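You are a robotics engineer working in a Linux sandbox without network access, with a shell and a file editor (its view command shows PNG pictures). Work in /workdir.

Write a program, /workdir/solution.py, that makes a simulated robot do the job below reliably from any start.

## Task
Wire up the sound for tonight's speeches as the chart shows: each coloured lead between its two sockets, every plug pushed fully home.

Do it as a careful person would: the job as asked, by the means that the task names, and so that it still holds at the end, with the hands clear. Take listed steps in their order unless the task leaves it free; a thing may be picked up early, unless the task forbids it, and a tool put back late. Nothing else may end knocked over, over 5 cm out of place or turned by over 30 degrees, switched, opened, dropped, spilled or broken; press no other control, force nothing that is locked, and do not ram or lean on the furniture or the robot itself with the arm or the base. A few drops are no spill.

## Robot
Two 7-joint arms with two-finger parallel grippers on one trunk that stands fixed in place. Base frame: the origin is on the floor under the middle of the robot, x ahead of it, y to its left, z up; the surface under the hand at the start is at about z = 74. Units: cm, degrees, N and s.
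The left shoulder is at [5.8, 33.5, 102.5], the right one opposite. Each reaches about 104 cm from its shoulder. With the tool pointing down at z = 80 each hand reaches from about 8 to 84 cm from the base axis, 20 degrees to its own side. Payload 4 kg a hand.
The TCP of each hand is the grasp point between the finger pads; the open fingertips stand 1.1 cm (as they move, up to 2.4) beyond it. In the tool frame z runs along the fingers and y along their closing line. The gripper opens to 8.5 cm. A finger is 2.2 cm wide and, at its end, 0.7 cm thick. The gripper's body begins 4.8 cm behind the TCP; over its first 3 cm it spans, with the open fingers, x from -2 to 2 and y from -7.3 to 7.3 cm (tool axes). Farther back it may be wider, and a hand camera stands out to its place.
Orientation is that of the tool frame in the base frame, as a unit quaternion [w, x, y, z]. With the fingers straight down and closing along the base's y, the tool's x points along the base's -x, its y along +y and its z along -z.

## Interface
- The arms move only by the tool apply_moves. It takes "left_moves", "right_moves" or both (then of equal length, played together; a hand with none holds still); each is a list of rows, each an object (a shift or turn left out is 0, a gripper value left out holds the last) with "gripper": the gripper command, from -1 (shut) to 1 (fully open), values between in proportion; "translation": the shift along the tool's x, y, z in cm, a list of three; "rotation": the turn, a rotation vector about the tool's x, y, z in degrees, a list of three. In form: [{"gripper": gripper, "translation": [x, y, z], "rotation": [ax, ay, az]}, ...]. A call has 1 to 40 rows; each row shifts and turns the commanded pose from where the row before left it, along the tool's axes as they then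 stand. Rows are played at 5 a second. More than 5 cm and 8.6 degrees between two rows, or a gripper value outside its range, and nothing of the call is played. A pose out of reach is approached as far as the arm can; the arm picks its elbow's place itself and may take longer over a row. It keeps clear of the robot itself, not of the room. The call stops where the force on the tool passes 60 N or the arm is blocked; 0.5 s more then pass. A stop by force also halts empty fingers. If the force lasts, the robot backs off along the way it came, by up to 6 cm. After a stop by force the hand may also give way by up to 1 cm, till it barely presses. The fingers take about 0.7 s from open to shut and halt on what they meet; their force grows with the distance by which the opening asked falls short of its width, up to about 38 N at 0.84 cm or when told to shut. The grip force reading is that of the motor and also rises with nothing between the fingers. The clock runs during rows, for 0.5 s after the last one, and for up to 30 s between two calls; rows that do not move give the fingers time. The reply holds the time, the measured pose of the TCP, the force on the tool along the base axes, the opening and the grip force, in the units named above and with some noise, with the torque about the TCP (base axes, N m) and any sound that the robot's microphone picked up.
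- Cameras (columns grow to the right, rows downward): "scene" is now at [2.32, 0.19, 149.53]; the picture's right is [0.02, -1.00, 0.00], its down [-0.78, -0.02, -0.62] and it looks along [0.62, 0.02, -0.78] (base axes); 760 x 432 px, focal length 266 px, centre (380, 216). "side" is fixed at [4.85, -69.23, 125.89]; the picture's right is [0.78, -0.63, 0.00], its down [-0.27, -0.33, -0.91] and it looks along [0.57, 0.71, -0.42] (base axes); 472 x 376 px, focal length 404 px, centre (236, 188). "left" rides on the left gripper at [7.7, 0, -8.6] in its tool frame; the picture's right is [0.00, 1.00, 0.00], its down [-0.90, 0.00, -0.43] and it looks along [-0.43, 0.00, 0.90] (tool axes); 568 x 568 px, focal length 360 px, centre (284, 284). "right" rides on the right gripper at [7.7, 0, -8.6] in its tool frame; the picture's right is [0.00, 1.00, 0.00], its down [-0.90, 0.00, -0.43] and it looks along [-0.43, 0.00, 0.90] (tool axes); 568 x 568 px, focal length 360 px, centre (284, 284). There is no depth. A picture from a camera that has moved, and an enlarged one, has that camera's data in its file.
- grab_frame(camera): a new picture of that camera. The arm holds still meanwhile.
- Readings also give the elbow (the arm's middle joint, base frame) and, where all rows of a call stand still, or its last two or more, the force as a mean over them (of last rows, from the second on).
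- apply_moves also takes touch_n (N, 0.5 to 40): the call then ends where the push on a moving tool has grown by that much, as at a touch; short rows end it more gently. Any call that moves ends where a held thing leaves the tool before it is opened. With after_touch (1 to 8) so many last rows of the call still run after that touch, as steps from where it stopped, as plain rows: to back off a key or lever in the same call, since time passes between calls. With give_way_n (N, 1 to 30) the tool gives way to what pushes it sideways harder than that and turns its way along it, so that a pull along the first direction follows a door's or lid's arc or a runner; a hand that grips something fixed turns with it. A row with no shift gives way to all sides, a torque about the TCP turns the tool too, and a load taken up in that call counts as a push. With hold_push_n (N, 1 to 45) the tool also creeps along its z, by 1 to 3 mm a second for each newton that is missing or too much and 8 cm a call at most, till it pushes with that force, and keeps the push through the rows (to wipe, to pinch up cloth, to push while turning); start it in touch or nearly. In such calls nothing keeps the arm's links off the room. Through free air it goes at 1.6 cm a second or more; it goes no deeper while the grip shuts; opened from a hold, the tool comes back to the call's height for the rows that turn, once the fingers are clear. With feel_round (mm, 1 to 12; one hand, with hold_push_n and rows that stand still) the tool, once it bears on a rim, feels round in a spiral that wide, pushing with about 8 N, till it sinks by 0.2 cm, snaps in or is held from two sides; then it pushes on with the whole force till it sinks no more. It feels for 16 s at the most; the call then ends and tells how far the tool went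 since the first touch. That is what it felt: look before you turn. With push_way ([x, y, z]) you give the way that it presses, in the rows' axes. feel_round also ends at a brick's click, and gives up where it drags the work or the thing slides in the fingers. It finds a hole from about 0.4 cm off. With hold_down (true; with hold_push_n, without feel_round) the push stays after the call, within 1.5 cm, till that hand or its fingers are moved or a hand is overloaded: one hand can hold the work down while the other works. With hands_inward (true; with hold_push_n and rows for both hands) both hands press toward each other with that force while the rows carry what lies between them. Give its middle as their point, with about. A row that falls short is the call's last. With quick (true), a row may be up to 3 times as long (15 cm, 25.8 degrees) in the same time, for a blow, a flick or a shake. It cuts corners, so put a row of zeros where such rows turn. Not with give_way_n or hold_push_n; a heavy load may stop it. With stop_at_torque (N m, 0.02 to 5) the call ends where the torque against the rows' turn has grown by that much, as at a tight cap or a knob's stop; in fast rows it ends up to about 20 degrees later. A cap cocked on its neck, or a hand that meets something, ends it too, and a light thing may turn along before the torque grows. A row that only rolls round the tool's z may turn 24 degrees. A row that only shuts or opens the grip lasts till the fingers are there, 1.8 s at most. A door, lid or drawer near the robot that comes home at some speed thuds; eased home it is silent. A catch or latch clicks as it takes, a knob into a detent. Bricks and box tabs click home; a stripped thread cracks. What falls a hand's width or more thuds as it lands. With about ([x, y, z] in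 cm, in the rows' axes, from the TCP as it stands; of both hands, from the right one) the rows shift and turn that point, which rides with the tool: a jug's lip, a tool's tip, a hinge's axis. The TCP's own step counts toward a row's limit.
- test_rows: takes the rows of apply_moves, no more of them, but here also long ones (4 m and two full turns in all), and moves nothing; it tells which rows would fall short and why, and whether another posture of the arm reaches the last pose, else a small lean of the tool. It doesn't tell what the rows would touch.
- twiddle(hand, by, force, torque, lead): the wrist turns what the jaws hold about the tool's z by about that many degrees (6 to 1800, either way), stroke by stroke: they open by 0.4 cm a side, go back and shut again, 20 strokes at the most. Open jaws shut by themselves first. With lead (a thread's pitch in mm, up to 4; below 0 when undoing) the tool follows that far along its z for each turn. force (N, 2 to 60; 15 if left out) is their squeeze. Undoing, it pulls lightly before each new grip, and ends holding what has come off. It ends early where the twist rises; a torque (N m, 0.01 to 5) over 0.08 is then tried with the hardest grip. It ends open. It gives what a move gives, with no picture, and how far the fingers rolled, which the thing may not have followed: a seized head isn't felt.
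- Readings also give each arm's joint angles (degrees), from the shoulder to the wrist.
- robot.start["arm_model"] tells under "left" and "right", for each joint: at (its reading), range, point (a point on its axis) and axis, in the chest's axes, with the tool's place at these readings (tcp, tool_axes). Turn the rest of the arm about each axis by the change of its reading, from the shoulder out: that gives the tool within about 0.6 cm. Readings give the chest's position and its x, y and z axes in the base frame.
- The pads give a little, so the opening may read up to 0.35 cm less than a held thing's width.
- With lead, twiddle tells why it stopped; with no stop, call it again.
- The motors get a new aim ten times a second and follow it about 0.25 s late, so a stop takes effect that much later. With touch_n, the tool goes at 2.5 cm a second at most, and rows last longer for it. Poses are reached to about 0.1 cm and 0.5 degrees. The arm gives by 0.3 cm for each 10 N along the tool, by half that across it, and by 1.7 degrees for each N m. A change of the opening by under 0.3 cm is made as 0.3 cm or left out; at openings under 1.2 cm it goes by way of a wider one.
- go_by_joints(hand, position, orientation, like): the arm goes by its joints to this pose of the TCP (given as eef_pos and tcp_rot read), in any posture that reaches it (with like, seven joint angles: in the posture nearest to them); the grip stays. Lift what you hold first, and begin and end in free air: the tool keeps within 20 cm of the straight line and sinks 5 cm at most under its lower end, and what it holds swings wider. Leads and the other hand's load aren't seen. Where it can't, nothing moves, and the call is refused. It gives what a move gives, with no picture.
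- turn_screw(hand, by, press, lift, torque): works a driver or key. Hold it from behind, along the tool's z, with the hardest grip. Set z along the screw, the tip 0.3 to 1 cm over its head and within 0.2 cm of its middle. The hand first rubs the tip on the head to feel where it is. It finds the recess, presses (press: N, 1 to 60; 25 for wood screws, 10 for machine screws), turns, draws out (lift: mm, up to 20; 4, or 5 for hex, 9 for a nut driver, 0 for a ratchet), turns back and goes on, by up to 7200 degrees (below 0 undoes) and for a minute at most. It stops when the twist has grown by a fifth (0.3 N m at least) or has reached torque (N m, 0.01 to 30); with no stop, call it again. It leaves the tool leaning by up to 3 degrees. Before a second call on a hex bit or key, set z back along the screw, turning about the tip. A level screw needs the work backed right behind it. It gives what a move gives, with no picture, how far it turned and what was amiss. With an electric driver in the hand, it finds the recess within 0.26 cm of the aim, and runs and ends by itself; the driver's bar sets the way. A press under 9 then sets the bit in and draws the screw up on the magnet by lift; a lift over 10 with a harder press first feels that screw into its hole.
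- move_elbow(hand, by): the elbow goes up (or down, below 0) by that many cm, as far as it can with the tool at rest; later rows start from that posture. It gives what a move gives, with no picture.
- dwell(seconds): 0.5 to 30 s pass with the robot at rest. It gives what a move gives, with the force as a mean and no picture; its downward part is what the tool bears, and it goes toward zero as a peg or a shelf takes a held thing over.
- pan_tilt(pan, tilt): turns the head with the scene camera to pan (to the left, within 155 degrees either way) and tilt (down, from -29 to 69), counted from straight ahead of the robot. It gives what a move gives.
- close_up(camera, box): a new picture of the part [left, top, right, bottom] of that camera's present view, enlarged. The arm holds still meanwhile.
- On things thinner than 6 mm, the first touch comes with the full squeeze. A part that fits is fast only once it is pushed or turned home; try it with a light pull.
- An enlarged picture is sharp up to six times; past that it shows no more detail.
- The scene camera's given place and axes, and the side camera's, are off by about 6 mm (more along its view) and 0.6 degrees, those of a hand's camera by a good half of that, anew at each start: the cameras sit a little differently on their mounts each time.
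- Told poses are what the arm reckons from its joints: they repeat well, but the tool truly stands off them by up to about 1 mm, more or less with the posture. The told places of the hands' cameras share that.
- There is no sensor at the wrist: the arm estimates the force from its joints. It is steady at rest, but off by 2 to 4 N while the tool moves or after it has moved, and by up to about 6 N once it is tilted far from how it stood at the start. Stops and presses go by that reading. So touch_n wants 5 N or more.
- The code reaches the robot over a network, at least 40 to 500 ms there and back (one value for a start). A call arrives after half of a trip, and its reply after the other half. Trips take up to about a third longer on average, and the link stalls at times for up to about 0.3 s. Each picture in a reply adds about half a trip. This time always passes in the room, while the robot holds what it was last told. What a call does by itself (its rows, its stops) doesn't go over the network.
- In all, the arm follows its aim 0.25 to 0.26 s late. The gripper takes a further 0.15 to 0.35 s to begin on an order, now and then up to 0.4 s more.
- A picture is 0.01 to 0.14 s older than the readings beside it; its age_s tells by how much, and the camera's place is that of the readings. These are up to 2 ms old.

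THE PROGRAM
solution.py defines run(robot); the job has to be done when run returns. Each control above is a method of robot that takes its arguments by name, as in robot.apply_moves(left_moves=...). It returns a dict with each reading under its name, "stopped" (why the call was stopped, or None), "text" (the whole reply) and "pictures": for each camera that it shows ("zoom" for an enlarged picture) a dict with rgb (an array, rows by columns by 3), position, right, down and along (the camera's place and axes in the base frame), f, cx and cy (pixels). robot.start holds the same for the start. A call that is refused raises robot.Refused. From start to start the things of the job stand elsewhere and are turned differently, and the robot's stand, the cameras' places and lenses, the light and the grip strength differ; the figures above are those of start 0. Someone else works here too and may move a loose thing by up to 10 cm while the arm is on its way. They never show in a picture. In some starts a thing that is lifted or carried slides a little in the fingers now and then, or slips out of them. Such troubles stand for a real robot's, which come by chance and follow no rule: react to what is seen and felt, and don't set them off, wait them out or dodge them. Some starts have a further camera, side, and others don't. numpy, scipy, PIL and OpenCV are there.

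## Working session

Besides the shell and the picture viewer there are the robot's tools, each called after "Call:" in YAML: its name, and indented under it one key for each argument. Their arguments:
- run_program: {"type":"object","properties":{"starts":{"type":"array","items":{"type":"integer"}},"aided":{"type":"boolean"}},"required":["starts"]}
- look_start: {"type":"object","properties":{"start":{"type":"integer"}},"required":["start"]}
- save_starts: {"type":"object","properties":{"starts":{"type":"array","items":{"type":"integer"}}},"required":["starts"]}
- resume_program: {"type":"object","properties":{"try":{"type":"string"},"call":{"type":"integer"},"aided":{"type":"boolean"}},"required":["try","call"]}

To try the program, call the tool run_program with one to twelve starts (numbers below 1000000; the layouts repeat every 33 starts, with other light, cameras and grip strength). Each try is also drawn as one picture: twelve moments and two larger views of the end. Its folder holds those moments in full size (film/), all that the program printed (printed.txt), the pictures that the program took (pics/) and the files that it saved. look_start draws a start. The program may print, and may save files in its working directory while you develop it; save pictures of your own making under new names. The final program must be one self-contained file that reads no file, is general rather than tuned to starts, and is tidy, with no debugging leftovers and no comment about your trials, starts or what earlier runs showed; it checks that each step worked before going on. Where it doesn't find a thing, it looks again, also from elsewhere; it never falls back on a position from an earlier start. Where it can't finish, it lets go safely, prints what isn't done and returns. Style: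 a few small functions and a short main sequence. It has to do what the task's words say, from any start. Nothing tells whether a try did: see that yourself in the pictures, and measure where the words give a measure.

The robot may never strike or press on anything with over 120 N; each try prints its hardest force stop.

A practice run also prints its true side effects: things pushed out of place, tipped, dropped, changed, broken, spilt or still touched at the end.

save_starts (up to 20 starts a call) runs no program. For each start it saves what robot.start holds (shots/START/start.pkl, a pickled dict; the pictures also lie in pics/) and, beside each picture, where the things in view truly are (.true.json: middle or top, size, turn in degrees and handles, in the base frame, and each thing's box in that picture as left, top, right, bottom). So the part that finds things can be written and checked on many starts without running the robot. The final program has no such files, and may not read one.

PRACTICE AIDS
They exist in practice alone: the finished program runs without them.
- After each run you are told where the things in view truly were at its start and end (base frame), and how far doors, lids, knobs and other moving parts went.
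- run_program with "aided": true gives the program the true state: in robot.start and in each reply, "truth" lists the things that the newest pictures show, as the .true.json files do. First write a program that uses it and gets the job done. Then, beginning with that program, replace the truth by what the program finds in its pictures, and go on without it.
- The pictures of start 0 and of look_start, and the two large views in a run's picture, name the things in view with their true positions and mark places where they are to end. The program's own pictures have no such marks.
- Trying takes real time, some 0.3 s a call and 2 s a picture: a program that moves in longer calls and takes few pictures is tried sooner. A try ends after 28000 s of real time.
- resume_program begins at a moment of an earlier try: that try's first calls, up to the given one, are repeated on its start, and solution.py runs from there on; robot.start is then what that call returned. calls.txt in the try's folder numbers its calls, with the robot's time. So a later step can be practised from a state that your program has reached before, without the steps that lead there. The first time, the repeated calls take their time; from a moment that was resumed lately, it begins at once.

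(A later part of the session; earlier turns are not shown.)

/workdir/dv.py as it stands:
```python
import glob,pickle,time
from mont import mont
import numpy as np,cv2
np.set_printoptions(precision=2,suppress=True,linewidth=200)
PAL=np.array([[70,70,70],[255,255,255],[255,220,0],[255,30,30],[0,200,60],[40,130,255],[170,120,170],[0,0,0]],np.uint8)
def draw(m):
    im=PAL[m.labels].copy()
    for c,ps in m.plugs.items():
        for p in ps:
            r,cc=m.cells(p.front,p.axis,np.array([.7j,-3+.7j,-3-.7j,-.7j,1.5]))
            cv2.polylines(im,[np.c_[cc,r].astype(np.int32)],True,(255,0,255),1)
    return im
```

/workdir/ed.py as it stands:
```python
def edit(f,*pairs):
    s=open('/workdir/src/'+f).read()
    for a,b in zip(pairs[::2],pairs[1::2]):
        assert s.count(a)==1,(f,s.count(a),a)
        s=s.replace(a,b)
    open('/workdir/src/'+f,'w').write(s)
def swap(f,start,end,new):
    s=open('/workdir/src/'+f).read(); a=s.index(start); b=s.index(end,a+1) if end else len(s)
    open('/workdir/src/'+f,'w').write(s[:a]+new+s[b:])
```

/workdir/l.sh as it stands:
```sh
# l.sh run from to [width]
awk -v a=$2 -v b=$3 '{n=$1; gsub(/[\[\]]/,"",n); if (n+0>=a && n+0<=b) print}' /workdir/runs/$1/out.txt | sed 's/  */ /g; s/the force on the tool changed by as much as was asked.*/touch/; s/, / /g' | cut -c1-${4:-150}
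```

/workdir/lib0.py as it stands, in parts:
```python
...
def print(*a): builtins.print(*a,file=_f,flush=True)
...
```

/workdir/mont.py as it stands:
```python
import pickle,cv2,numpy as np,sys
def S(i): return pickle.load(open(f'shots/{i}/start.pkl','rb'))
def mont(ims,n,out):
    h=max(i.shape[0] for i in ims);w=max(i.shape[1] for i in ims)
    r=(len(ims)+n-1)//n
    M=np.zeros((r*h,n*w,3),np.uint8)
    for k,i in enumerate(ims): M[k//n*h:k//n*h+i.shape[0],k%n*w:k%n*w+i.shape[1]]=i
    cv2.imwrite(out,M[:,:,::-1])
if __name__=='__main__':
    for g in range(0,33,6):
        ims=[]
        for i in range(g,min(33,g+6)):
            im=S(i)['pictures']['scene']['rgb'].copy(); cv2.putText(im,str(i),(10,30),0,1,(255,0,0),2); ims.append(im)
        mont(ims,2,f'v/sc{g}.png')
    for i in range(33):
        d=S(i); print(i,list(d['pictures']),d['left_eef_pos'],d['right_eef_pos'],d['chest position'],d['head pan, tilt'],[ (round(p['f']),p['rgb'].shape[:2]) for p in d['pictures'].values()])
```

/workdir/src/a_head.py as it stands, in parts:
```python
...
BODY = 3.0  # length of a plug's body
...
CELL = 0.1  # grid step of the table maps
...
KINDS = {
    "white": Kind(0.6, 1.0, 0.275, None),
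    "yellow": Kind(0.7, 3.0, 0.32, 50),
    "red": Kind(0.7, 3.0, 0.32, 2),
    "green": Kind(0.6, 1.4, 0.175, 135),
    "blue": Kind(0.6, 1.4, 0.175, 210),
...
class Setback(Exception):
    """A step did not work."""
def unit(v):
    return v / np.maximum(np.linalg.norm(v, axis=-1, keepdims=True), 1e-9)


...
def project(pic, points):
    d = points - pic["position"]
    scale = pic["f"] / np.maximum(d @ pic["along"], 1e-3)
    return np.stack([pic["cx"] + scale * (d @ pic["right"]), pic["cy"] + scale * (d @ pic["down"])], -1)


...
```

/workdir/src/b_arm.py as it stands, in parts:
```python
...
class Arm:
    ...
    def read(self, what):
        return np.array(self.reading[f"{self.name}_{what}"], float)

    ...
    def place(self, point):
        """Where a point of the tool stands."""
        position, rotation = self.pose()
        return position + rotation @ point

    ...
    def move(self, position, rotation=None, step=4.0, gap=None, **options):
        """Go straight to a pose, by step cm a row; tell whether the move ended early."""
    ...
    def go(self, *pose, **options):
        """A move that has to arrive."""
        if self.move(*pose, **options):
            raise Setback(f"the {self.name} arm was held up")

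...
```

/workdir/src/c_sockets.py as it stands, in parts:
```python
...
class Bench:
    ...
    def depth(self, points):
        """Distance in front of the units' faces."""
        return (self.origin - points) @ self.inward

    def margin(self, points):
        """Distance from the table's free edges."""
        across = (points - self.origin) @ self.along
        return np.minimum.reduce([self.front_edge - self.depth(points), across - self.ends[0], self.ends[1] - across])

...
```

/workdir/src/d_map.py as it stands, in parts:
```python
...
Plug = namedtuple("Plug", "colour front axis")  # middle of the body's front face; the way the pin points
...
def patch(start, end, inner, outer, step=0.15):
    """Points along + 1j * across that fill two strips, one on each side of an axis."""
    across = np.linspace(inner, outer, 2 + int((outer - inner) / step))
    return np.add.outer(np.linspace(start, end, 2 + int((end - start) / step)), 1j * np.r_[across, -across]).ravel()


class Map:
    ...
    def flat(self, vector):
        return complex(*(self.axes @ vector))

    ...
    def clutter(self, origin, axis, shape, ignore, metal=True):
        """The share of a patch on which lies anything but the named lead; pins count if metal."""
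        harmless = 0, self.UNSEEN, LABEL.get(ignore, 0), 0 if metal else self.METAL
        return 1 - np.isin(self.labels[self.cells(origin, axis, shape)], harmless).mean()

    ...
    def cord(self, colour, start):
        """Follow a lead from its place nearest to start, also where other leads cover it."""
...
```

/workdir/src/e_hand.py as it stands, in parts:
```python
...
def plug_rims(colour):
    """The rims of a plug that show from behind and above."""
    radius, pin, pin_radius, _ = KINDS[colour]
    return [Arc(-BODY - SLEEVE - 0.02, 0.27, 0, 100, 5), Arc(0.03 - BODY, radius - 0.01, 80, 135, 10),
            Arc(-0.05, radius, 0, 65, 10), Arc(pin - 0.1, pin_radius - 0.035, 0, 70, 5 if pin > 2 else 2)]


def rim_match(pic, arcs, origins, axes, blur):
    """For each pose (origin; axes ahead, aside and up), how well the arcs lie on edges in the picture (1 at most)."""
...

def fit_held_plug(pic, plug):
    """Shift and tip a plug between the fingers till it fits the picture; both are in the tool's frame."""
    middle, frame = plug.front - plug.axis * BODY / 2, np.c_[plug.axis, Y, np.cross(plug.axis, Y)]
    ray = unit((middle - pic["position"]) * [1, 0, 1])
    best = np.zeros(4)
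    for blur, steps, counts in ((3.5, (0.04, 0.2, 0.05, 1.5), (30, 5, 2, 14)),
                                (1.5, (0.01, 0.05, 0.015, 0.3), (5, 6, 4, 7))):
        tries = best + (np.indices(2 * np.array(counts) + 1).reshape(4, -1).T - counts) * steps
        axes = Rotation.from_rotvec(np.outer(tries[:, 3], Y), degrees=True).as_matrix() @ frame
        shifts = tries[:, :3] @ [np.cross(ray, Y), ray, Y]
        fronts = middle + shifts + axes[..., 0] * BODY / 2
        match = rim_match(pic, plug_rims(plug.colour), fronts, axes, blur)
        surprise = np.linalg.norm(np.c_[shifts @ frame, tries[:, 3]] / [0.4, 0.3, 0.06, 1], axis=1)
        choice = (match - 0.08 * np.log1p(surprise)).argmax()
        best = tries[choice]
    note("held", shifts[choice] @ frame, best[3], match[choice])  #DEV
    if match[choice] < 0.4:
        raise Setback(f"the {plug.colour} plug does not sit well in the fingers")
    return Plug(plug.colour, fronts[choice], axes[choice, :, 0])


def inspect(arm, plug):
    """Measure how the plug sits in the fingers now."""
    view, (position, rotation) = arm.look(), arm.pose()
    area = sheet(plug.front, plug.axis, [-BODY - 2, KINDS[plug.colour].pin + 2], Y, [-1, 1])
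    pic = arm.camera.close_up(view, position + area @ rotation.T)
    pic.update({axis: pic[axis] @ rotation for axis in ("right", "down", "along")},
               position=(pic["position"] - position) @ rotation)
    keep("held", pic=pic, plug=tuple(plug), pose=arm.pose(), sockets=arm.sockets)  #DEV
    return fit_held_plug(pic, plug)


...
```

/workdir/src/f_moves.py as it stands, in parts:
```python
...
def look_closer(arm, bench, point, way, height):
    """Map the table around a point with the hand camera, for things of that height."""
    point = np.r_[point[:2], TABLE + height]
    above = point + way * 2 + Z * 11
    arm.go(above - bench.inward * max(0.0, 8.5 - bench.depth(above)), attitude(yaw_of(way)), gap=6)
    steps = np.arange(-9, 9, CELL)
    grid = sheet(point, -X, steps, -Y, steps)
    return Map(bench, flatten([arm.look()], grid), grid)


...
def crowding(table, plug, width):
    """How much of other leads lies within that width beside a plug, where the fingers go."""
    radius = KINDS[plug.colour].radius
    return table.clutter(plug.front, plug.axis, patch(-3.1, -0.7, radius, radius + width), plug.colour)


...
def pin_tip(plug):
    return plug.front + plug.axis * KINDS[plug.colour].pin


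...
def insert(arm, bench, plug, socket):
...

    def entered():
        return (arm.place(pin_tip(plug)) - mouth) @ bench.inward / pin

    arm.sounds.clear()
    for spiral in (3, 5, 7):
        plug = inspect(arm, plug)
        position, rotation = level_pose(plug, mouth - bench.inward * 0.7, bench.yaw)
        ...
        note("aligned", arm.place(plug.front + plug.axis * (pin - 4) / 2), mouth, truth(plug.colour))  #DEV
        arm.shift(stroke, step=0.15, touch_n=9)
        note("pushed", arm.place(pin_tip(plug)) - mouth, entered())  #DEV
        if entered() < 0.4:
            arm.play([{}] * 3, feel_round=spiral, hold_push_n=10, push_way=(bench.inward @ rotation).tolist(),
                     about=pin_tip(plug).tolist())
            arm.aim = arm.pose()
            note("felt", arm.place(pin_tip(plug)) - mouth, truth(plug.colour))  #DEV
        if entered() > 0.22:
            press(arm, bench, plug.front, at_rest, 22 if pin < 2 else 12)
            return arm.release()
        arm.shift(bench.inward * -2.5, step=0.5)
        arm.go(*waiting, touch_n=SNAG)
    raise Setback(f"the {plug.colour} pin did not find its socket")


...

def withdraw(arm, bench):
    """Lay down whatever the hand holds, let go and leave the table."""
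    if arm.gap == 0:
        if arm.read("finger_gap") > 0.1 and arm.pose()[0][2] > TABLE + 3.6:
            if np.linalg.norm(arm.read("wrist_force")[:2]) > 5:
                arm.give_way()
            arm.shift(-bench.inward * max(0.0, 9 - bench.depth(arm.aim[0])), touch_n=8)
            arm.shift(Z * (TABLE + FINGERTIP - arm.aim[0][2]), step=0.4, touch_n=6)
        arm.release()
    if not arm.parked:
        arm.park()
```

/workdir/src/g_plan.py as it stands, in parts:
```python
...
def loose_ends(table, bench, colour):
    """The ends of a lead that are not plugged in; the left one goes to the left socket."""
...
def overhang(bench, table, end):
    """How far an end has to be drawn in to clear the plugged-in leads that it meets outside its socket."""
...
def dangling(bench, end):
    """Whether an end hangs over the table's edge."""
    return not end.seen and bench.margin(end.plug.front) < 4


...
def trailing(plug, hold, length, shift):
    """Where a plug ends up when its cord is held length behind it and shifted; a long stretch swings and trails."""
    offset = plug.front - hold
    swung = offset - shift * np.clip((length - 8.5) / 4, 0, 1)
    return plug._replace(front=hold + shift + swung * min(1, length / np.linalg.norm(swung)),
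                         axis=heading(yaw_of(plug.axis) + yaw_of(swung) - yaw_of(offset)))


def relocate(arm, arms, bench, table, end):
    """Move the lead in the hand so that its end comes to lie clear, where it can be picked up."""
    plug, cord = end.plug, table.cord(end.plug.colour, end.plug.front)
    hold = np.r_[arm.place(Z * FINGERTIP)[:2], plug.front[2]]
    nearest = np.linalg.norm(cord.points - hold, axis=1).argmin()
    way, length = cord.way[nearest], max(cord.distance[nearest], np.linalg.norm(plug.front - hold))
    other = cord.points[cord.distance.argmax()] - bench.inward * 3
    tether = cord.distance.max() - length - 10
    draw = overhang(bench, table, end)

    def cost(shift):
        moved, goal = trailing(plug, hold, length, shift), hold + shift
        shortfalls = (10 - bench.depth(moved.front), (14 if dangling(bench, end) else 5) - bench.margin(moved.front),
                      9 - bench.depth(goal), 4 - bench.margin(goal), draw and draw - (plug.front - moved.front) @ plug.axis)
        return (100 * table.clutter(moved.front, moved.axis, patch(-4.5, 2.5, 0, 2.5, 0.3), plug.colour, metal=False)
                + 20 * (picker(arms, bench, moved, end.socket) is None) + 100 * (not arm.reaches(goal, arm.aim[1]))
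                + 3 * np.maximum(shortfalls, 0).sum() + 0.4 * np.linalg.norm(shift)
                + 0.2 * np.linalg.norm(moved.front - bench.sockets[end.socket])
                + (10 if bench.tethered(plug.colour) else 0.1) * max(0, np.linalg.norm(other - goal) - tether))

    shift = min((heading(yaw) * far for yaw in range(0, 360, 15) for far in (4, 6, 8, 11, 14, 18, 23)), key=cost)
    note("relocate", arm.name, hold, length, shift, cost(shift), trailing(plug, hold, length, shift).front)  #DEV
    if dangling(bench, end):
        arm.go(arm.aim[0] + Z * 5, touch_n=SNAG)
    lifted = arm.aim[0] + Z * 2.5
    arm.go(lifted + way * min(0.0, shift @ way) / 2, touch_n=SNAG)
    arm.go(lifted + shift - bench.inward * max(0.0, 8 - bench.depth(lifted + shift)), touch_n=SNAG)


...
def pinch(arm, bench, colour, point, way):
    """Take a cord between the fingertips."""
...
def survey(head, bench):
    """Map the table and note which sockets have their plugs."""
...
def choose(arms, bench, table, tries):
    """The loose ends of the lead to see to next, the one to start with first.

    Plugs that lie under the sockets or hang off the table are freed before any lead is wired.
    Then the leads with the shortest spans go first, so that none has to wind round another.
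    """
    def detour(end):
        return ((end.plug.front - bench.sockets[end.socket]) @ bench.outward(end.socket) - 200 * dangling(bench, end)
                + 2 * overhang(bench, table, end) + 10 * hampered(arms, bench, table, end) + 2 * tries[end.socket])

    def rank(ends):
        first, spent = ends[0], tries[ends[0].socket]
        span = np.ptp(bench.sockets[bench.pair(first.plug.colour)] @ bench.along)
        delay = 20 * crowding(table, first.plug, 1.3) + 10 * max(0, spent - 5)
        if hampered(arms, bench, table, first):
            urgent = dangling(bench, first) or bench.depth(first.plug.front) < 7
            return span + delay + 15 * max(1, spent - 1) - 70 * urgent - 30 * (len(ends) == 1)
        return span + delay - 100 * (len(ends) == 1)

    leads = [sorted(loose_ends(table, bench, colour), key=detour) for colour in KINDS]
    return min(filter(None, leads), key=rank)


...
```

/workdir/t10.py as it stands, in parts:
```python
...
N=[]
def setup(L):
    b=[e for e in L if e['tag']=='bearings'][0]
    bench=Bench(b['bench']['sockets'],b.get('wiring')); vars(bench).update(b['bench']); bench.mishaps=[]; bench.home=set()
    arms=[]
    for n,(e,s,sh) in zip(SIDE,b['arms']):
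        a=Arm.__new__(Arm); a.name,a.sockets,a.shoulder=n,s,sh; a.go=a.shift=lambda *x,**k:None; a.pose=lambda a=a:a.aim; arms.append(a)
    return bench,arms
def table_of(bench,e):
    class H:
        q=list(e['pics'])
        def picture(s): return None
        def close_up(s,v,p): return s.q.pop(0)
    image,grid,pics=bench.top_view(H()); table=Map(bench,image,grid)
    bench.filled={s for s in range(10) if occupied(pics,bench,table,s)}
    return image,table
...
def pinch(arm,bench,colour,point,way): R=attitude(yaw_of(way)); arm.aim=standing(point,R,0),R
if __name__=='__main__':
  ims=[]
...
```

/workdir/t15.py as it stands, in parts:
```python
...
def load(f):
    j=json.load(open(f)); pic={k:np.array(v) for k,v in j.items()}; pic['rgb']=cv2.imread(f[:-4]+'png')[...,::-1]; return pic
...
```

```bash
cd /workdir && grep -h -B2 "\] felt" runs/0{18,19,20}_*/out.txt | grep -v "^--" | sed 's/  */ /g' | awk '/pushed/{a=$0} /feel_round/{b=$0; sub(/.*J( -?[0-9]+)+/,"",b)} /\] felt/{c=$0; sub(/\[\(.*/,"",c); print a, "|", c, "|", substr(b,1,150)}' | head -50; cat t9.py
```

```text
[207] pushed [ 0.25 -0.03 -0.1 ] 0.25 | [208] felt [0.6 0.02 0.04]  |  STOP 3 (left hand): it sank and bears again, or is held from two sides; the commanded pose is now th the left tool went since the first touch: [0.37,
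[425] pushed [ 0.24 0.01 -0.06] 0.24 | [426] felt [ 0.53 0.05 -0.04]  |  the left tool went since the first touch: [0.22, 0.06, -0.01]
[514] pushed [ 0.45 -0.06 -0.06] 0.32 | [515] felt [ 0.92 -0.11 -0.05]  |  STOP 3 (right hand): it sank and bears again, or is held from two sides; the commanded pose is now t the right tool went since the first touch: [0.47
[81] pushed [ 0.2 -0.01 -0.05] 0.2 | [82] felt [ 0.6 -0.04 0.01]  |  the left tool went since the first touch: [0.39, -0.02, 0.05]
[98] pushed [ 0.23 0.06 -0.09] 0.23 | [99] felt [ 0.47 0.03 -0.03]  |  the left tool went since the first touch: [0.25, -0.06, 0.05]
[337] pushed [ 1.13 -0.03 -0. ] 0.38 | [338] felt [ 1.8 -0.04 0.02]  |  STOP 3 (left hand): it sank and bears again, or is held from two sides; the commanded pose is now th the left tool went since the first touch: [0.65,
[580] pushed [0.23 0.03 0.02] 0.16 | [581] felt [ 0.97 -0.04 0.04]  |  STOP 3 (left hand): it sank and bears again, or is held from two sides; the commanded pose is now th the left tool went since the first touch: [0.51,
[229] pushed [ 0.35 0.01 -0.03] 0.35 | [230] felt [0.56 0.01 0. ]  |  the left tool went since the first touch: [0.18, -0.02, 0.0]
[386] pushed [ 0.53 -0.02 0.03] 0.38 | [387] felt [ 0.78 -0.01 0.03]  |  STOP 3 (right hand): it sank and bears again, or is held from two sides; the commanded pose is now t the right tool went since the first touch: [0.16
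[473] pushed [ 0.43 -0.04 -0. ] 0.31 | [474] felt [ 0.87 -0.03 -0.05]  |  STOP 3 (right hand): it sank and bears again, or is held from two sides; the commanded pose is now t the right tool went since the first touch: [0.48
[82] pushed [-0. -0.01 -0.07] -0.0 | [83] felt [0.41 0.03 0.01]  |  the left tool went since the first touch: [0.41, 0.02, 0.08]
[167] pushed [ 0.22 0.03 -0.09] 0.22 | [168] felt [ 0.73 0.02 -0.04]  |  the left tool went since the first touch: [0.5, -0.02, 0.06]
[291] pushed [1. 0.04 0.01] 0.33 | [292] felt [1.63 0.04 0.01]  |  STOP 3 (left hand): it sank and bears again, or is held from two sides; the commanded pose is now th the left tool went since the first touch: [0.63,
[347] pushed [ 1.14 -0. -0.03] 0.38 | [348] felt [ 1.74 -0.02 -0.02]  |  STOP 3 (right hand): it sank and bears again, or is held from two sides; the commanded pose is now t the right tool went since the first touch: [0.62
[648] pushed [ 0.49 -0.02 0.01] 0.35 | [649] felt [0.95 0.01 0.01]  |  the right tool went since the first touch: [0.47, 0.01, 0.03]
[171] pushed [ 0.24 0.06 -0. ] 0.24 | [172] felt [ 0.66 -0.01 0.03]  |  the left tool went since the first touch: [0.36, -0.08, 0.0]
[397] pushed [ 0.28 0.02 -0.04] 0.28 | [398] felt [0.66 0.06 0.04]  |  STOP 3 (left hand): it sank and bears again, or is held from two sides; the commanded pose is now th the left tool went since the first touch: [0.35,
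[73] pushed [ 0.29 -0.04 -0.18] 0.29 | [74] felt [ 0.63 -0.02 -0.29]  |  the left tool went since the first touch: [0.27, 0.1, -0.16]
[71] pushed [ 0.07 -0. -0.06] 0.07 | [72] felt [ 0.5 -0.06 0.07]  |  the left tool went since the first touch: [0.42, -0.05, 0.13]
[123] pushed [ 0.03 -0.02 -0.05] 0.03 | [124] felt [ 0.44 -0.04 0.06]  |  the left tool went since the first touch: [0.43, 0.01, 0.14]
[273] pushed [1.18 0.07 0.01] 0.39 | [274] felt [1.82 0.08 0.01]  |  STOP 3 (right hand): it sank and bears again, or is held from two sides; the commanded pose is now t the right tool went since the first touch: [0.63
[397] pushed [ 0.49 0.05 -0.05] 0.35 | [398] felt [ 1.01 0.03 -0.02]  |  the right tool went since the first touch: [0.5, 0.04, 0.01]
[473] pushed [ 0.44 0.03 -0.03] 0.31 | [474] felt [ 0.9 0.03 -0.02]  |  the right tool went since the first touch: [0.48, -0.01, 0.02]
[507] pushed [ 0.48 -0.02 0.08] 0.35 | [508] felt [ 0.84 -0.02 0.08]  |  the left tool went since the first touch: [0.17, -0.08, 0.0]
[86] pushed [ 0.15 0.02 -0.02] 0.15 | [87] felt [0.39 0.05 0.08]  |  STOP 3 (left hand): it sank and bears again, or is held from two sides; the commanded pose is now th the left tool went since the first touch: [0.24,
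[141] pushed [ 0.35 0.01 -0.14] 0.35 | [142] felt [0.69 0.04 0.03]  |  the left tool went since the first touch: [0.37, 0.08, 0.17]
[249] pushed [ 1.18 0.03 -0.08] 0.39 | [250] felt [ 1.88 0.04 -0.05]  |  STOP 3 (left hand): it sank and bears again, or is held from two sides; the commanded pose is now th the left tool went since the first touch: [0.69,
[159] pushed [1.08 0.01 0.04] 0.36 | [160] felt [ 1.75 -0.01 0.05]  |  STOP 3 (left hand): it sank and bears again, or is held from two sides; the commanded pose is now th the left tool went since the first touch: [0.69,
[215] pushed [0.95 0.05 0.07] 0.32 | [216] felt [1.68 0.05 0.08]  |  STOP 3 (left hand): it sank and bears again, or is held from two sides; the commanded pose is now th the left tool went since the first touch: [0.66,
[269] pushed [-0.01 0.03 -0.1 ] -0.01 | [270] felt [0.44 0.03 0.06]  |  the left tool went since the first touch: [0.42, 0.03, 0.16]
[359] pushed [ 0. 0.03 -0.02] 0.0 | [360] felt [ 0.46 -0.01 0.18]  |  STOP 3 (left hand): it sank and bears again, or is held from two sides; the commanded pose is now th the left tool went since the first touch: [0.49,
[448] pushed [0.1 0.01 0.07] 0.03 | [449] felt [1.72 0.08 0.06]  |  STOP 3 (left hand): it sank and bears again, or is held from two sides; the commanded pose is now th the left tool went since the first touch: [0.79,
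[205] pushed [ 0.39 0.05 -0.07] 0.39 | [206] felt [ 0.63 0.07 -0.05]  |  the left tool went since the first touch: [0.2, 0.04, 0.01]
[99] pushed [ 0.26 0.04 -0.02] 0.26 | [100] felt [ 0.63 -0. -0.18]  |  the left tool went since the first touch: [0.28, 0.04, -0.2]
[453] pushed [ 0.09 -0.04 0.02] 0.07 | [454] felt [ 0.83 -0.12 0.13]  |  STOP 3 (left hand): it sank and bears again, or is held from two sides; the commanded pose is now th the left tool went since the first touch: [0.76,
[130] pushed [ 0.11 0.02 -0.04] 0.11 | [131] felt [0.59 0.09 0.05]  |  the left tool went since the first touch: [0.47, 0.09, 0.1]
[165] pushed [0.35 0.02 0.07] 0.35 | [166] felt [0.75 0.01 0.06]  |  the left tool went since the first touch: [0.37, -0.04, 0.08]
[250] pushed [ 1.13 0.03 -0.05] 0.38 | [251] felt [ 1.76 0.04 -0.03]  |  STOP 3 (left hand): it sank and bears again, or is held from two sides; the commanded pose is now th the left tool went since the first touch: [0.58,
[73] pushed [ 0.21 -0.04 -0.11] 0.21 | [74] felt [ 0.46 0.03 -0.02]  |  STOP 3 (left hand): it sank and bears again, or is held from two sides; the commanded pose is now th the left tool went since the first touch: [0.23,
[84] pushed [ 0.19 0.01 -0.09] 0.19 | [85] felt [ 0.52 0.03 -0. ]  |  STOP 3 (left hand): it sank and bears again, or is held from two sides; the commanded pose is now th the left tool went since the first touch: [0.32,
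[119] pushed [ 0.19 0.04 -0.06] 0.19 | [120] felt [0.78 0.04 0.01]  |  STOP 3 (left hand): it sank and bears again, or is held from two sides; the commanded pose is now th the left tool went since the first touch: [0.6, 
[442] pushed [ 0.15 -0. -0.02] 0.11 | [443] felt [ 0.95 -0.02 0.01]  |  STOP 3 (right hand): it sank and bears again, or is held from two sides; the commanded pose is now t the right tool went since the first touch: [0.8,
[200] pushed [ 0.09 0.06 -0.03] 0.09 | [201] felt [0.35 0.09 0.04]  |  STOP 3 (left hand): it sank and bears again, or is held from two sides; the commanded pose is now th the left tool went since the first touch: [0.27,
[235] pushed [ 0.1 0.01 -0.03] 0.1 | [236] felt [0.82 0.05 0.07]  |  STOP 3 (left hand): it sank and bears again, or is held from two sides; the commanded pose is now th the left tool went since the first touch: [0.68,
[357] pushed [ 1.14 -0.08 0.03] 0.38 | [358] felt [ 1.83 -0.09 0.03]  |  STOP 3 (right hand): it sank and bears again, or is held from two sides; the commanded pose is now t the right tool went since the first touch: [0.52
[413] pushed [-0.1 -0.03 0.03] -0.07 | [414] felt [ 0.81 -0.02 0.14]  |  STOP 3 (right hand): it sank and bears again, or is held from two sides; the commanded pose is now t the right tool went since the first touch: [0.88
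[451] pushed [ 0.1 -0.07 0.02] 0.07 | [452] felt [ 0.95 -0.05 -0. ]  |  STOP 3 (right hand): it sank and bears again, or is held from two sides; the commanded pose is now t the right tool went since the first touch: [0.61
[104] pushed [ 0.21 0.01 -0.06] 0.21 | [105] felt [ 0.74 0.04 -0.01]  |  STOP 3 (left hand): it sank and bears again, or is held from two sides; the commanded pose is now th the left tool went since the first touch: [0.54,
[213] pushed [ 0.33 0.02 -0.05] 0.33 | [214] felt [0.83 0.01 0.01]  |  STOP 3 (left hand): it sank and bears again, or is held from two sides; the commanded pose is now th the left tool went since the first touch: [0.54,
[539] pushed [ 0.51 0. -0.09] 0.36 | [540] felt [ 0.96 -0.02 -0.12]  |  the right tool went since the first touch: [0.51, -0.05, 0.05]
from dv import *
import sys
from multiprocessing import Pool
for f in ('a_head','b_arm','c_sockets','d_map','e_hand'): exec(open(f'src/{f}.py').read())
N=[]
def note(*a): N.append(a)
truth=lambda c:''
E=[];S=[]
for d in sorted(glob.glob('runs/'+sys.argv[1])):
    for e in pickle.load(open(d+'/log.pkl','rb')):
        if e['tag']=='held':
            p=Plug(*e['plug']); at,R=e['pose']; c=at+R@(p.front+p.axis*(KINDS[p.colour].pin-4)/2)
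            E.append((e,p,min([t for t in e['truth'] if t['name']==p.colour+' plug'],key=lambda t:np.linalg.norm(t['centre']-c))))
        if e['tag']=='seat': S.append(e)
def seat(e):
    class B: inward=heading(e['yaw']); along=heading(e['yaw']+90)
    T=min([t for t in e['truth'] if t['name']==e['colour']+' plug'],key=lambda t:np.linalg.norm(t['centre']-e['mouth']))
    try: g=measure_gap(e['pic'],B,e['mouth'],e['colour'])
    except Setback: g=9
    return e['mouth'][0]-T['centre'][0]+(KINDS[e['colour']].pin-4)/2,g,N[-2][2],N[-1][2],LABEL[e['colour']]
def held(a):
    global PRIOR,WEIGHT
    i,PRIOR,WEIGHT=a; e,p,T=E[i]; q=fit_held_plug(e['pic'],p); at,R=e['pose']; pin=KINDS[p.colour].pin
    c=at+R@(q.front+q.axis*(pin-4)/2); pitch=np.degrees(np.arcsin((R@q.axis)[2])); d=c-T['centre']; dp=pitch-(T['tilt']-90)
    return (*d,dp,d[2]+np.radians(dp)*(pin+4)/2,N[-1][-1])
with Pool(2) as P:
  if 's' in sys.argv[2]:
    r=np.array(P.map(seat,S)); h=r[:,0]<.29
    for l in range(1,6): m=h&(r[:,4]==l); print(l,m.sum(),r[m,1].mean().round(3),r[m,1].std().round(3),r[m,1].max().round(3),r[m,2].min().round(2),r[m,3].min().round(2))
    print(r[~h].T.round(2))
  if 'h' in sys.argv[2]:
    for pr,w in (([.4,.3,.06,1],.02),([.4,.3,.06,1],.06),([.4,.3,.06,1],.12)):
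        r=np.array(P.map(held,[(i,pr,w) for i in range(len(E))])); print(pr,w,len(r),r.mean(0).round(2),r.std(0).round(3),abs(r).max(0).round(2),r[:,-1].min().round(2),flush=True)
```

```bash
cd /workdir && cat > t14.py <<'E'
from dv import *
import sys
for f in ('a_head','b_arm','c_sockets','d_map','e_hand'): exec(open(f'src/{f}.py').read())
np.set_printoptions(precision=2,suppress=True)
def note(*a): print(*a)
ims=[]
for spec in sys.argv[1:]:
    run,n=spec.split(':')
    for e in pickle.load(open(f'runs/{run}/log.pkl','rb')):
        if e['tag']=='held' and e['n']==int(n):
            p=Plug(*e['plug']); q=fit_held_plug(e['pic'],p); im=e['pic']['rgb'].copy(); ims.append(im.copy())
            for pl,col in ((p,(0,0,255)),(q,(255,0,0))):
                fr=np.c_[pl.axis,Y,np.cross(pl.axis,Y)]
                for arc in plug_rims(p.colour):
                    for s in (-1,1):
                        for a in np.radians(np.linspace(arc.first,arc.last,arc.count)):
                            px=project(e['pic'],pl.front+fr@[arc.ahead,arc.radius*np.sin(s*a),arc.radius*np.cos(a)]); cv2.circle(im,(int(px[0]),int(px[1])),2,col,-1)
            ims.append(im)
h=max(i.shape[0] for i in ims)
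cv2.imwrite('v/a.png',np.hstack([np.pad(i,((0,h-i.shape[0]),(0,0),(0,0))) for i in ims])[:,:,::-1])
E
python3 t14.py 020_start60:85 020_start60:150; sh l.sh 020_start60 72 100 190
```

```text
held [ 0.03 -0.09 -0.18] 9.0 0.6422112287110779
held [-0.1  -0.07 -0.03] 1.5 0.6108964996325954
[73] pick [51.85 20.21 74.6 ] 95.0 0.0 0.0 [([51.8 20.2 74.6] -176.0 90) ([55.0 -18.2 74.6] 5.0 90)]
 74 t113.2 l 2r [51.99 19.77 82.63] y95.1 t8.3 F [0.9 1.0 -0.5] g 2.44 J 10 41 -16 94 -157 -53 -134 
 75 t115.5 l 5r touch_n=8 [51.95 19.77 78.39] y95.1 t8.3 F [0.5 -0.9 0.9] g 2.44 J 12 45 -15 95 -155 -47 -136 
 76 t116.3 l 1r [51.95 19.65 78.4] y95.1 t8.3 F [0.6 -1.0 1.0] g 2.44 J 12 45 -15 95 -155 -47 -136 
 77 t118.6 l 9r touch_n=6 [51.92 19.65 76.5] y95.1 t8.2 F [-0.8 0.3 5.4] g 2.44 J 12 47 -14 96 -155 -45 -136 
[77] down -0.08
 78 t119.4 l 1r [51.91 19.65 76.5] y95.0 t8.2 F [-0.1 -0.1 3.8] g 2.44 J 12 47 -14 96 -155 -45 -136 
 79 t120.6 l 1r [51.89 19.61 76.54] y95.0 t8.1 F [-0.6 -1.7 3.5] g 1.18 J 12 47 -14 96 -155 -45 -136 
 80 t123.4 l 2r touch_n=10 [51.9 19.66 82.04] y95.1 t8.3 F [2.6 1.0 -1.1] g 1.18 J 11 41 -16 94 -157 -52 -134 
 81 t124.5 l 1r touch_n=10 [50.63 19.66 81.97] y95.0 t8.2 F [1.4 0.2 0.4] g 1.18 J 11 40 -16 96 -157 -51 -135 
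[81] carry -10.92 12 0
 82 t129.5 l 12r touch_n=10 [49.62 30.59 82.03] y-0.2 t8.3 F [0.1 -0.6 -0.8] g 1.18 J -25 38 -42 114 -133 -36 -47 
[85] held [ 0.03 -0.09 -0.18] 9.0 0.64
 86 t135.1 l 2r touch_n=10 [54.04 30.66 79.24] y-0.0 t17.1 F [0.3 -1.8 0.5] g 1.18 J -16 39 -28 116 -117 -21 -62 
 87 t136.3 l 3r [55.49 30.7 79.27] y-0.0 t17.1 F [-1.0 -1.4 -0.5] g 1.18 J -17 41 -30 113 -119 -23 -59 
 88 t137.1 l 1r [55.56 30.57 79.17] y0.1 t17.2 F [-1.1 -1.9 -0.6] g 1.18 J -17 41 -29 113 -119 -23 -60 
 89 t137.9 l 1r [55.45 30.56 79.18] y-0.0 t17.2 F [-1.1 -2.2 -0.2] g 1.18 J -17 41 -29 114 -118 -22 -60 
[89] aligned [56.41 30.47 77.18] [59.62 30.44 77.18] [([56.3 30.5 77.3] 46.0 99) ([51.6 -0.7 74.7] -142.0 88)]
 90 t140.5 l 12r touch_n=9 [56.22 30.51 79.2] y-0.0 t16.9 F [-1.6 -2.2 -0.9] g 1.18 J -18 42 -31 112 -120 -24 -58 STOP 10 (left hand): touch
[90] pushed [ 0.05 -0.02 0.01] 0.05
 91 t157.2 l 3r feel_round=3 hold_push_n=10 [56.63 30.56 78.72] y-0.4 t16.4 F [-0.3 -0.3 -0.7] g 1.18 J -17 43 -30 111 -120 -25 -57 STOP 3 (left hand): it sank and bears again or is held fro
[91] felt [ 0.44 0.02 -0.5 ] [([57.4 30.5 76.9] 48.0 99) ([51.6 -0.7 74.7] -124.0 88)]
 92 t158.0 l 1r [56.63 30.56 78.73] y-0.5 t16.3 F [-4.1 -0.4 1.1] g 1.18 J -17 43 -31 110 -120 -25 -56 
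 93 t158.7 l 1r [56.64 30.56 78.73] y-0.6 t16.2 F [-7.9 -1.3 2.4] g 1.18 J -18 43 -31 110 -121 -25 -56 
 94 t159.5 l 1r [56.64 30.55 78.74] y-0.3 t16.0 F [-11.1 -1.4 1.8] g 1.18 J -18 43 -31 110 -121 -26 -56 
 95 t160.3 l 1r [56.64 30.55 78.73] y-0.4 t16.2 F [-14.5 -1.7 3.1] g 1.18 J -18 43 -31 110 -121 -25 -56 
 96 t161.1 l 1r [56.66 30.56 78.75] y-0.6 t16.0 F [-17.7 -2.5 3.3] g 1.18 J -18 43 -32 110 -121 -26 -55 
 97 t161.9 l 1r [56.68 30.54 78.73] y-0.3 t16.2 F [-21.3 -2.1 4.3] g 1.18 J -17 43 -31 110 -121 -25 -56 
 98 t162.7 l 1r [56.71 30.55 78.72] y-0.5 t16.3 F [-22.0 -2.8 3.2] g 1.18 J -17 43 -31 110 -120 -25 -56 
 99 t163.5 l 1r [56.78 30.57 78.66] y-0.1 t16.1 F [-23.4 -1.7 2.1] g 1.18 J -18 44 -32 110 -121 -26 -56 
 100 t164.7 l 3r [56.79 30.58 78.66] y-0.5 t16.1 F [-0.6 -0.5 1.1] g 1.18 J -18 43 -32 110 -121 -26 -55 
```

View /workdir/v/a.png

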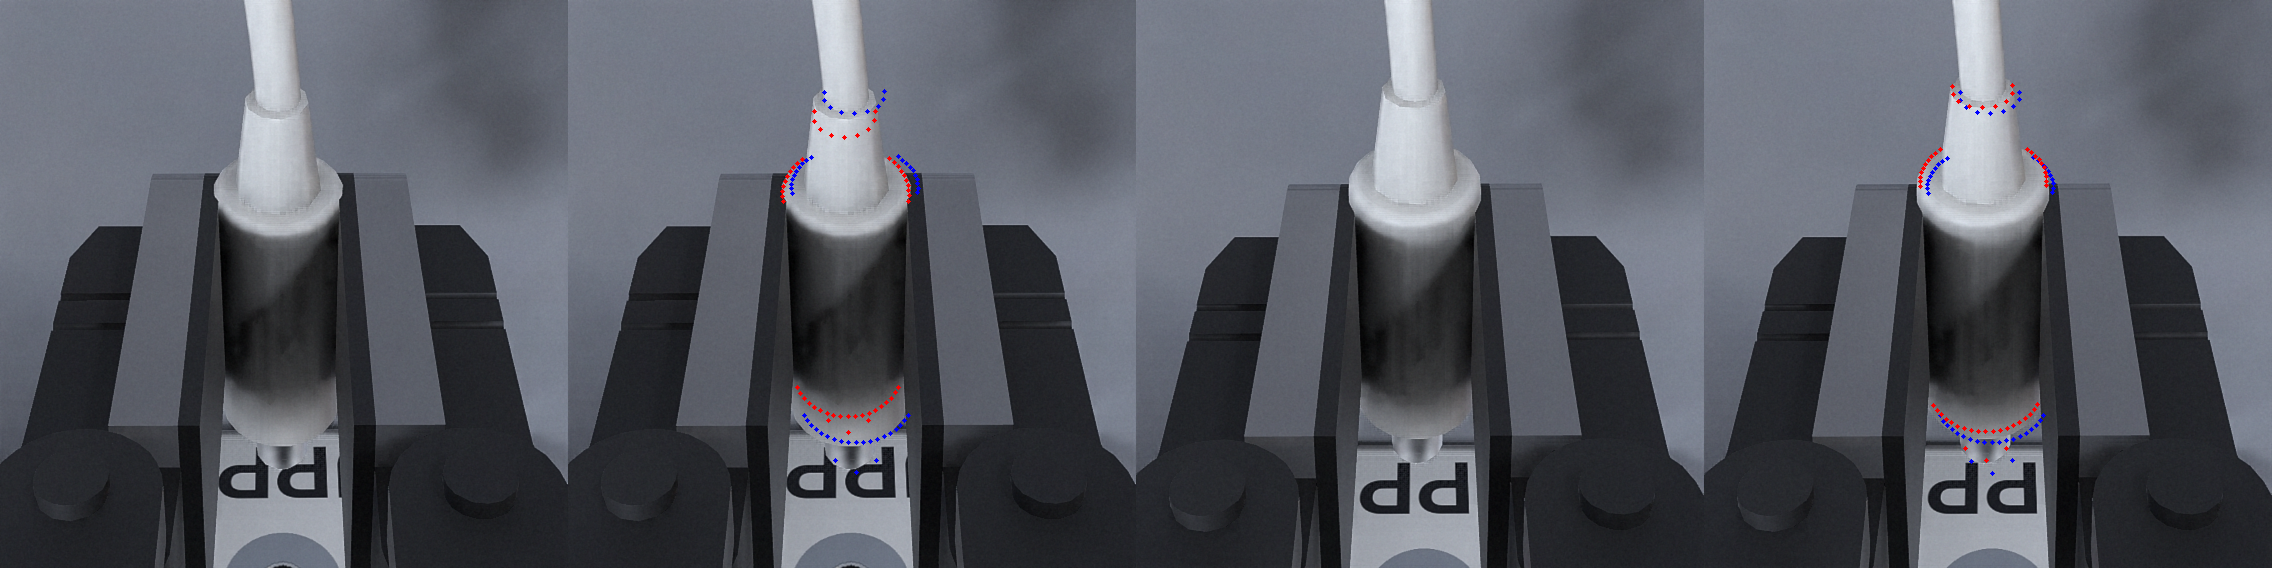

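```bash
cd /workdir && cat > p.py <<'E'
from ed import *
swap('e_hand.py','def fit_held_plug','def inspect','''def fit_held_plug(pic, plug):
    """Shift and tip a plug between the fingers till it fits the picture; both are in the tool's frame."""
    middle, frame = plug.front - plug.axis * BODY / 2, np.c_[plug.axis, Y, np.cross(plug.axis, Y)]
    ray = unit((middle - pic["position"]) * [1, 0, 1])

    def search(start, blur, steps, counts):
        tries = start + (np.indices(2 * np.array(counts) + 1).reshape(4, -1).T - counts) * steps
        axes = Rotation.from_rotvec(np.outer(tries[:, 3], Y), degrees=True).as_matrix() @ frame
        shifts = tries[:, :3] @ [np.cross(ray, Y), ray, Y]
        fronts = middle + shifts + axes[..., 0] * BODY / 2
        surprise = np.linalg.norm(np.c_[shifts @ frame, tries[:, 3]] / [0.4, 0.3, 0.06, 1], axis=1)
        score = rim_match(pic, plug_rims(plug.colour), fronts, axes, blur) - 0.08 * np.log1p(surprise)
        best = score.argmax()
        return score[best], tries[best], Plug(plug.colour, fronts[best], axes[best, :, 0])

    rough = [search(0, 3.5, (0.04, 0.2, 0.05, 1.5), (30, 5, 2, tips))[1] for tips in (0, 14)]
    fits = [search(start, 1.5, (0.01, 0.05, 0.015, 0.3), (5, 6, 4, 7)) for start in rough]
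    score, _, held = max(fits, key=lambda fit: fit[0])
    note("held", (held.front - plug.front) @ frame, _[3], score)  #DEV
    if score < 0.28:
        raise Setback(f"the {plug.colour} plug does not sit well in the fingers")
    return held


''')
edit('f_moves.py','    arm.go(above - bench.inward * max(0.0, 8.5','    arm.move(above - bench.inward * max(0.0, 8.5')
E
python3 p.py; sed -i 's/for pr,w in ((\[.4,.3,.06,1\],.02),(\[.4,.3,.06,1\],.06),(\[.4,.3,.06,1\],.12)):/for pr,w in ((0,0),):/' t9.py; cat >> t9.py <<'E'
    print(np.sort(abs(r[:,4]))[-8:].round(2), np.sort(r[:,-1])[:8].round(2))
E
time python3 t9.py '020*' h; python3 t9.py '018*' h
```

```text
0 0 112 [ 0.04 -0.   -0.02 -0.   -0.02  0.81] [0.08 0.07 0.05 0.55 0.06 0.08] [0.26 0.19 0.3  2.83 0.21 0.91] 0.51
[0.11 0.11 0.12 0.12 0.12 0.13 0.14 0.21] [0.51 0.53 0.62 0.63 0.63 0.64 0.64 0.65]
0 0 59 [ 0.03  0.01 -0.02  0.08 -0.02  0.81] [0.11 0.06 0.07 0.52 0.08 0.07] [0.35 0.24 0.22 1.61 0.21 0.91] 0.62
[0.12 0.15 0.15 0.17 0.18 0.2  0.2  0.21] [0.62 0.65 0.65 0.67 0.69 0.69 0.72 0.73]
real	1m10.433s
user	1m49.932s
sys	0m24.498s
```

```bash
cd /workdir && cat > p.py <<'E'
from ed import *
edit('f_moves.py','''    def entered():
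        return (arm.place(pin_tip(plug)) - mouth) @ bench.inward / pin
''','''    def entered():
        return (arm.place(pin_tip(plug)) - mouth) @ bench.inward / pin

    def astray():
        return np.linalg.norm(np.cross(arm.place(pin_tip(plug)) - mouth, bench.inward))
''','        if entered() > 0.22:\n','        if entered() > 0.22 and astray() < 0.12 + spiral / 10:\n')
edit('g_plan.py','''    draw = overhang(bench, table, end)

    def cost(shift):
        moved, goal = trailing(plug, hold, length, shift), hold + shift
        shortfalls = (10 - bench.depth(moved.front), (14 if dangling(bench, end) else 5) - bench.margin(moved.front),
                      9 - bench.depth(goal), 4 - bench.margin(goal), draw and draw - (plug.front - moved.front) @ plug.axis)
        return (100 * table.clutter(moved.front, moved.axis, patch(-4.5, 2.5, 0, 2.5, 0.3), plug.colour, metal=False)
''','''    draw = overhang(bench, table, end)
    following = np.maximum(0, 1 - abs(cord.distance - length) / 35)
    berth = np.minimum(10, bench.margin(cord.points))  # what nears the table's edge may push another lead over it

    def cost(shift):
        moved, goal = trailing(plug, hold, length, shift), hold + shift
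        shortfalls = (10 - bench.depth(moved.front), (14 if dangling(bench, end) else 5) - bench.margin(moved.front),
                      9 - bench.depth(goal), max(berth - bench.margin(cord.points + np.outer(following, shift))),
                      draw and draw - (plug.front - moved.front) @ plug.axis)
        return (70 * table.clutter(moved.front, moved.axis, patch(-4.5, 2.5, 0, 2.5, 0.3), plug.colour, metal=False)
                + 40 * crowding(table, moved, 1.3)
''','''    leads = [sorted(loose_ends(table, bench, colour), key=detour) for colour in KINDS]
    return min(filter(None, leads), key=rank)
''','''    leads = []
    for colour in KINDS:
        with suppress(Setback):
            leads.append(sorted(loose_ends(table, bench, colour), key=detour))
    if not any(leads):
        raise Setback("no loose lead is in sight")
    return min(filter(None, leads), key=rank)
''','''                withdraw(arm, bench)
            table = survey(head, bench)
''','''                withdraw(arm, bench)
            if tries["look"] > 1:
                robot.pan_tilt(pan=5 * (-1) ** tries["look"], tilt=44 + tries["look"])
            table = survey(head, bench)
''')
E
python3 p.py; sh b.sh
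cat > t15.py <<'E'
# replay logged relocations with the present cost
import re,sys
exec(open('t10.py').read().split("if __name__")[0])
def note(*a): N.append(a)
ims=[]
for d in sorted(sum((glob.glob('runs/'+g) for g in sys.argv[1:]),[])):
    txt=open(d+'/out.txt').read().split('\n'); L=None
    for l in txt:
        if ' TASK ' in l: n=int(l[1:l.index(']')]); sock=int(l.split()[2])
        if '] relocate' in l:
            v=[float(x) for x in re.findall(r'-?\d+\.?\d*',l)]; hold=np.array(v[1:4]); old=np.array(v[5:8]); name=l.split()[2]
            if L is None: L=pickle.load(open(d+'/log.pkl','rb')); bench,arms=setup(L)
            e=[e for e in L if e['tag']=='survey' and e['n']==n][0]; image,table=table_of(bench,e)
            ends=[x for x in loose_ends(table,bench,bench.wiring[sock]) if x.socket==sock]
            if not ends: continue
            arm=arms[name=='right']; c=table.cord(ends[0].plug.colour,ends[0].plug.front); w=c.way[np.linalg.norm(c.points-hold,axis=1).argmin()]
            pinch(arm,bench,0,hold,w if w[0]>0 or v[4]<3 else -w); relocate(arm,arms,bench,table,ends[0]); _,_,hold,_,shift,cost,front=N[-1]
            if np.linalg.norm(shift-old)<3: continue
            im=np.clip(image,0,255).astype(np.uint8).copy(); px=lambda p:(int(table.flat(p-table.corner).imag/CELL),int(table.flat(p-table.corner).real/CELL))
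            cv2.arrowedLine(im,px(hold),px(hold+old),(255,0,255),2); cv2.arrowedLine(im,px(hold),px(hold+shift),(0,0,0),2); cv2.circle(im,px(front),8,(0,0,0),2)
            cv2.putText(im,f"{d[5:]} {n} c{cost:.0f}",(5,330),0,.8,(255,0,255),2); ims.append(cv2.resize(im,(660,200),interpolation=cv2.INTER_AREA))
print(len(N),len(ims)); mont(ims[:18],3,'v/a.png')
E
time python3 t15.py '020*' '018*'
```

```text
66 18
real	1m5.962s
user	1m11.657s
sys	0m0.899s
```

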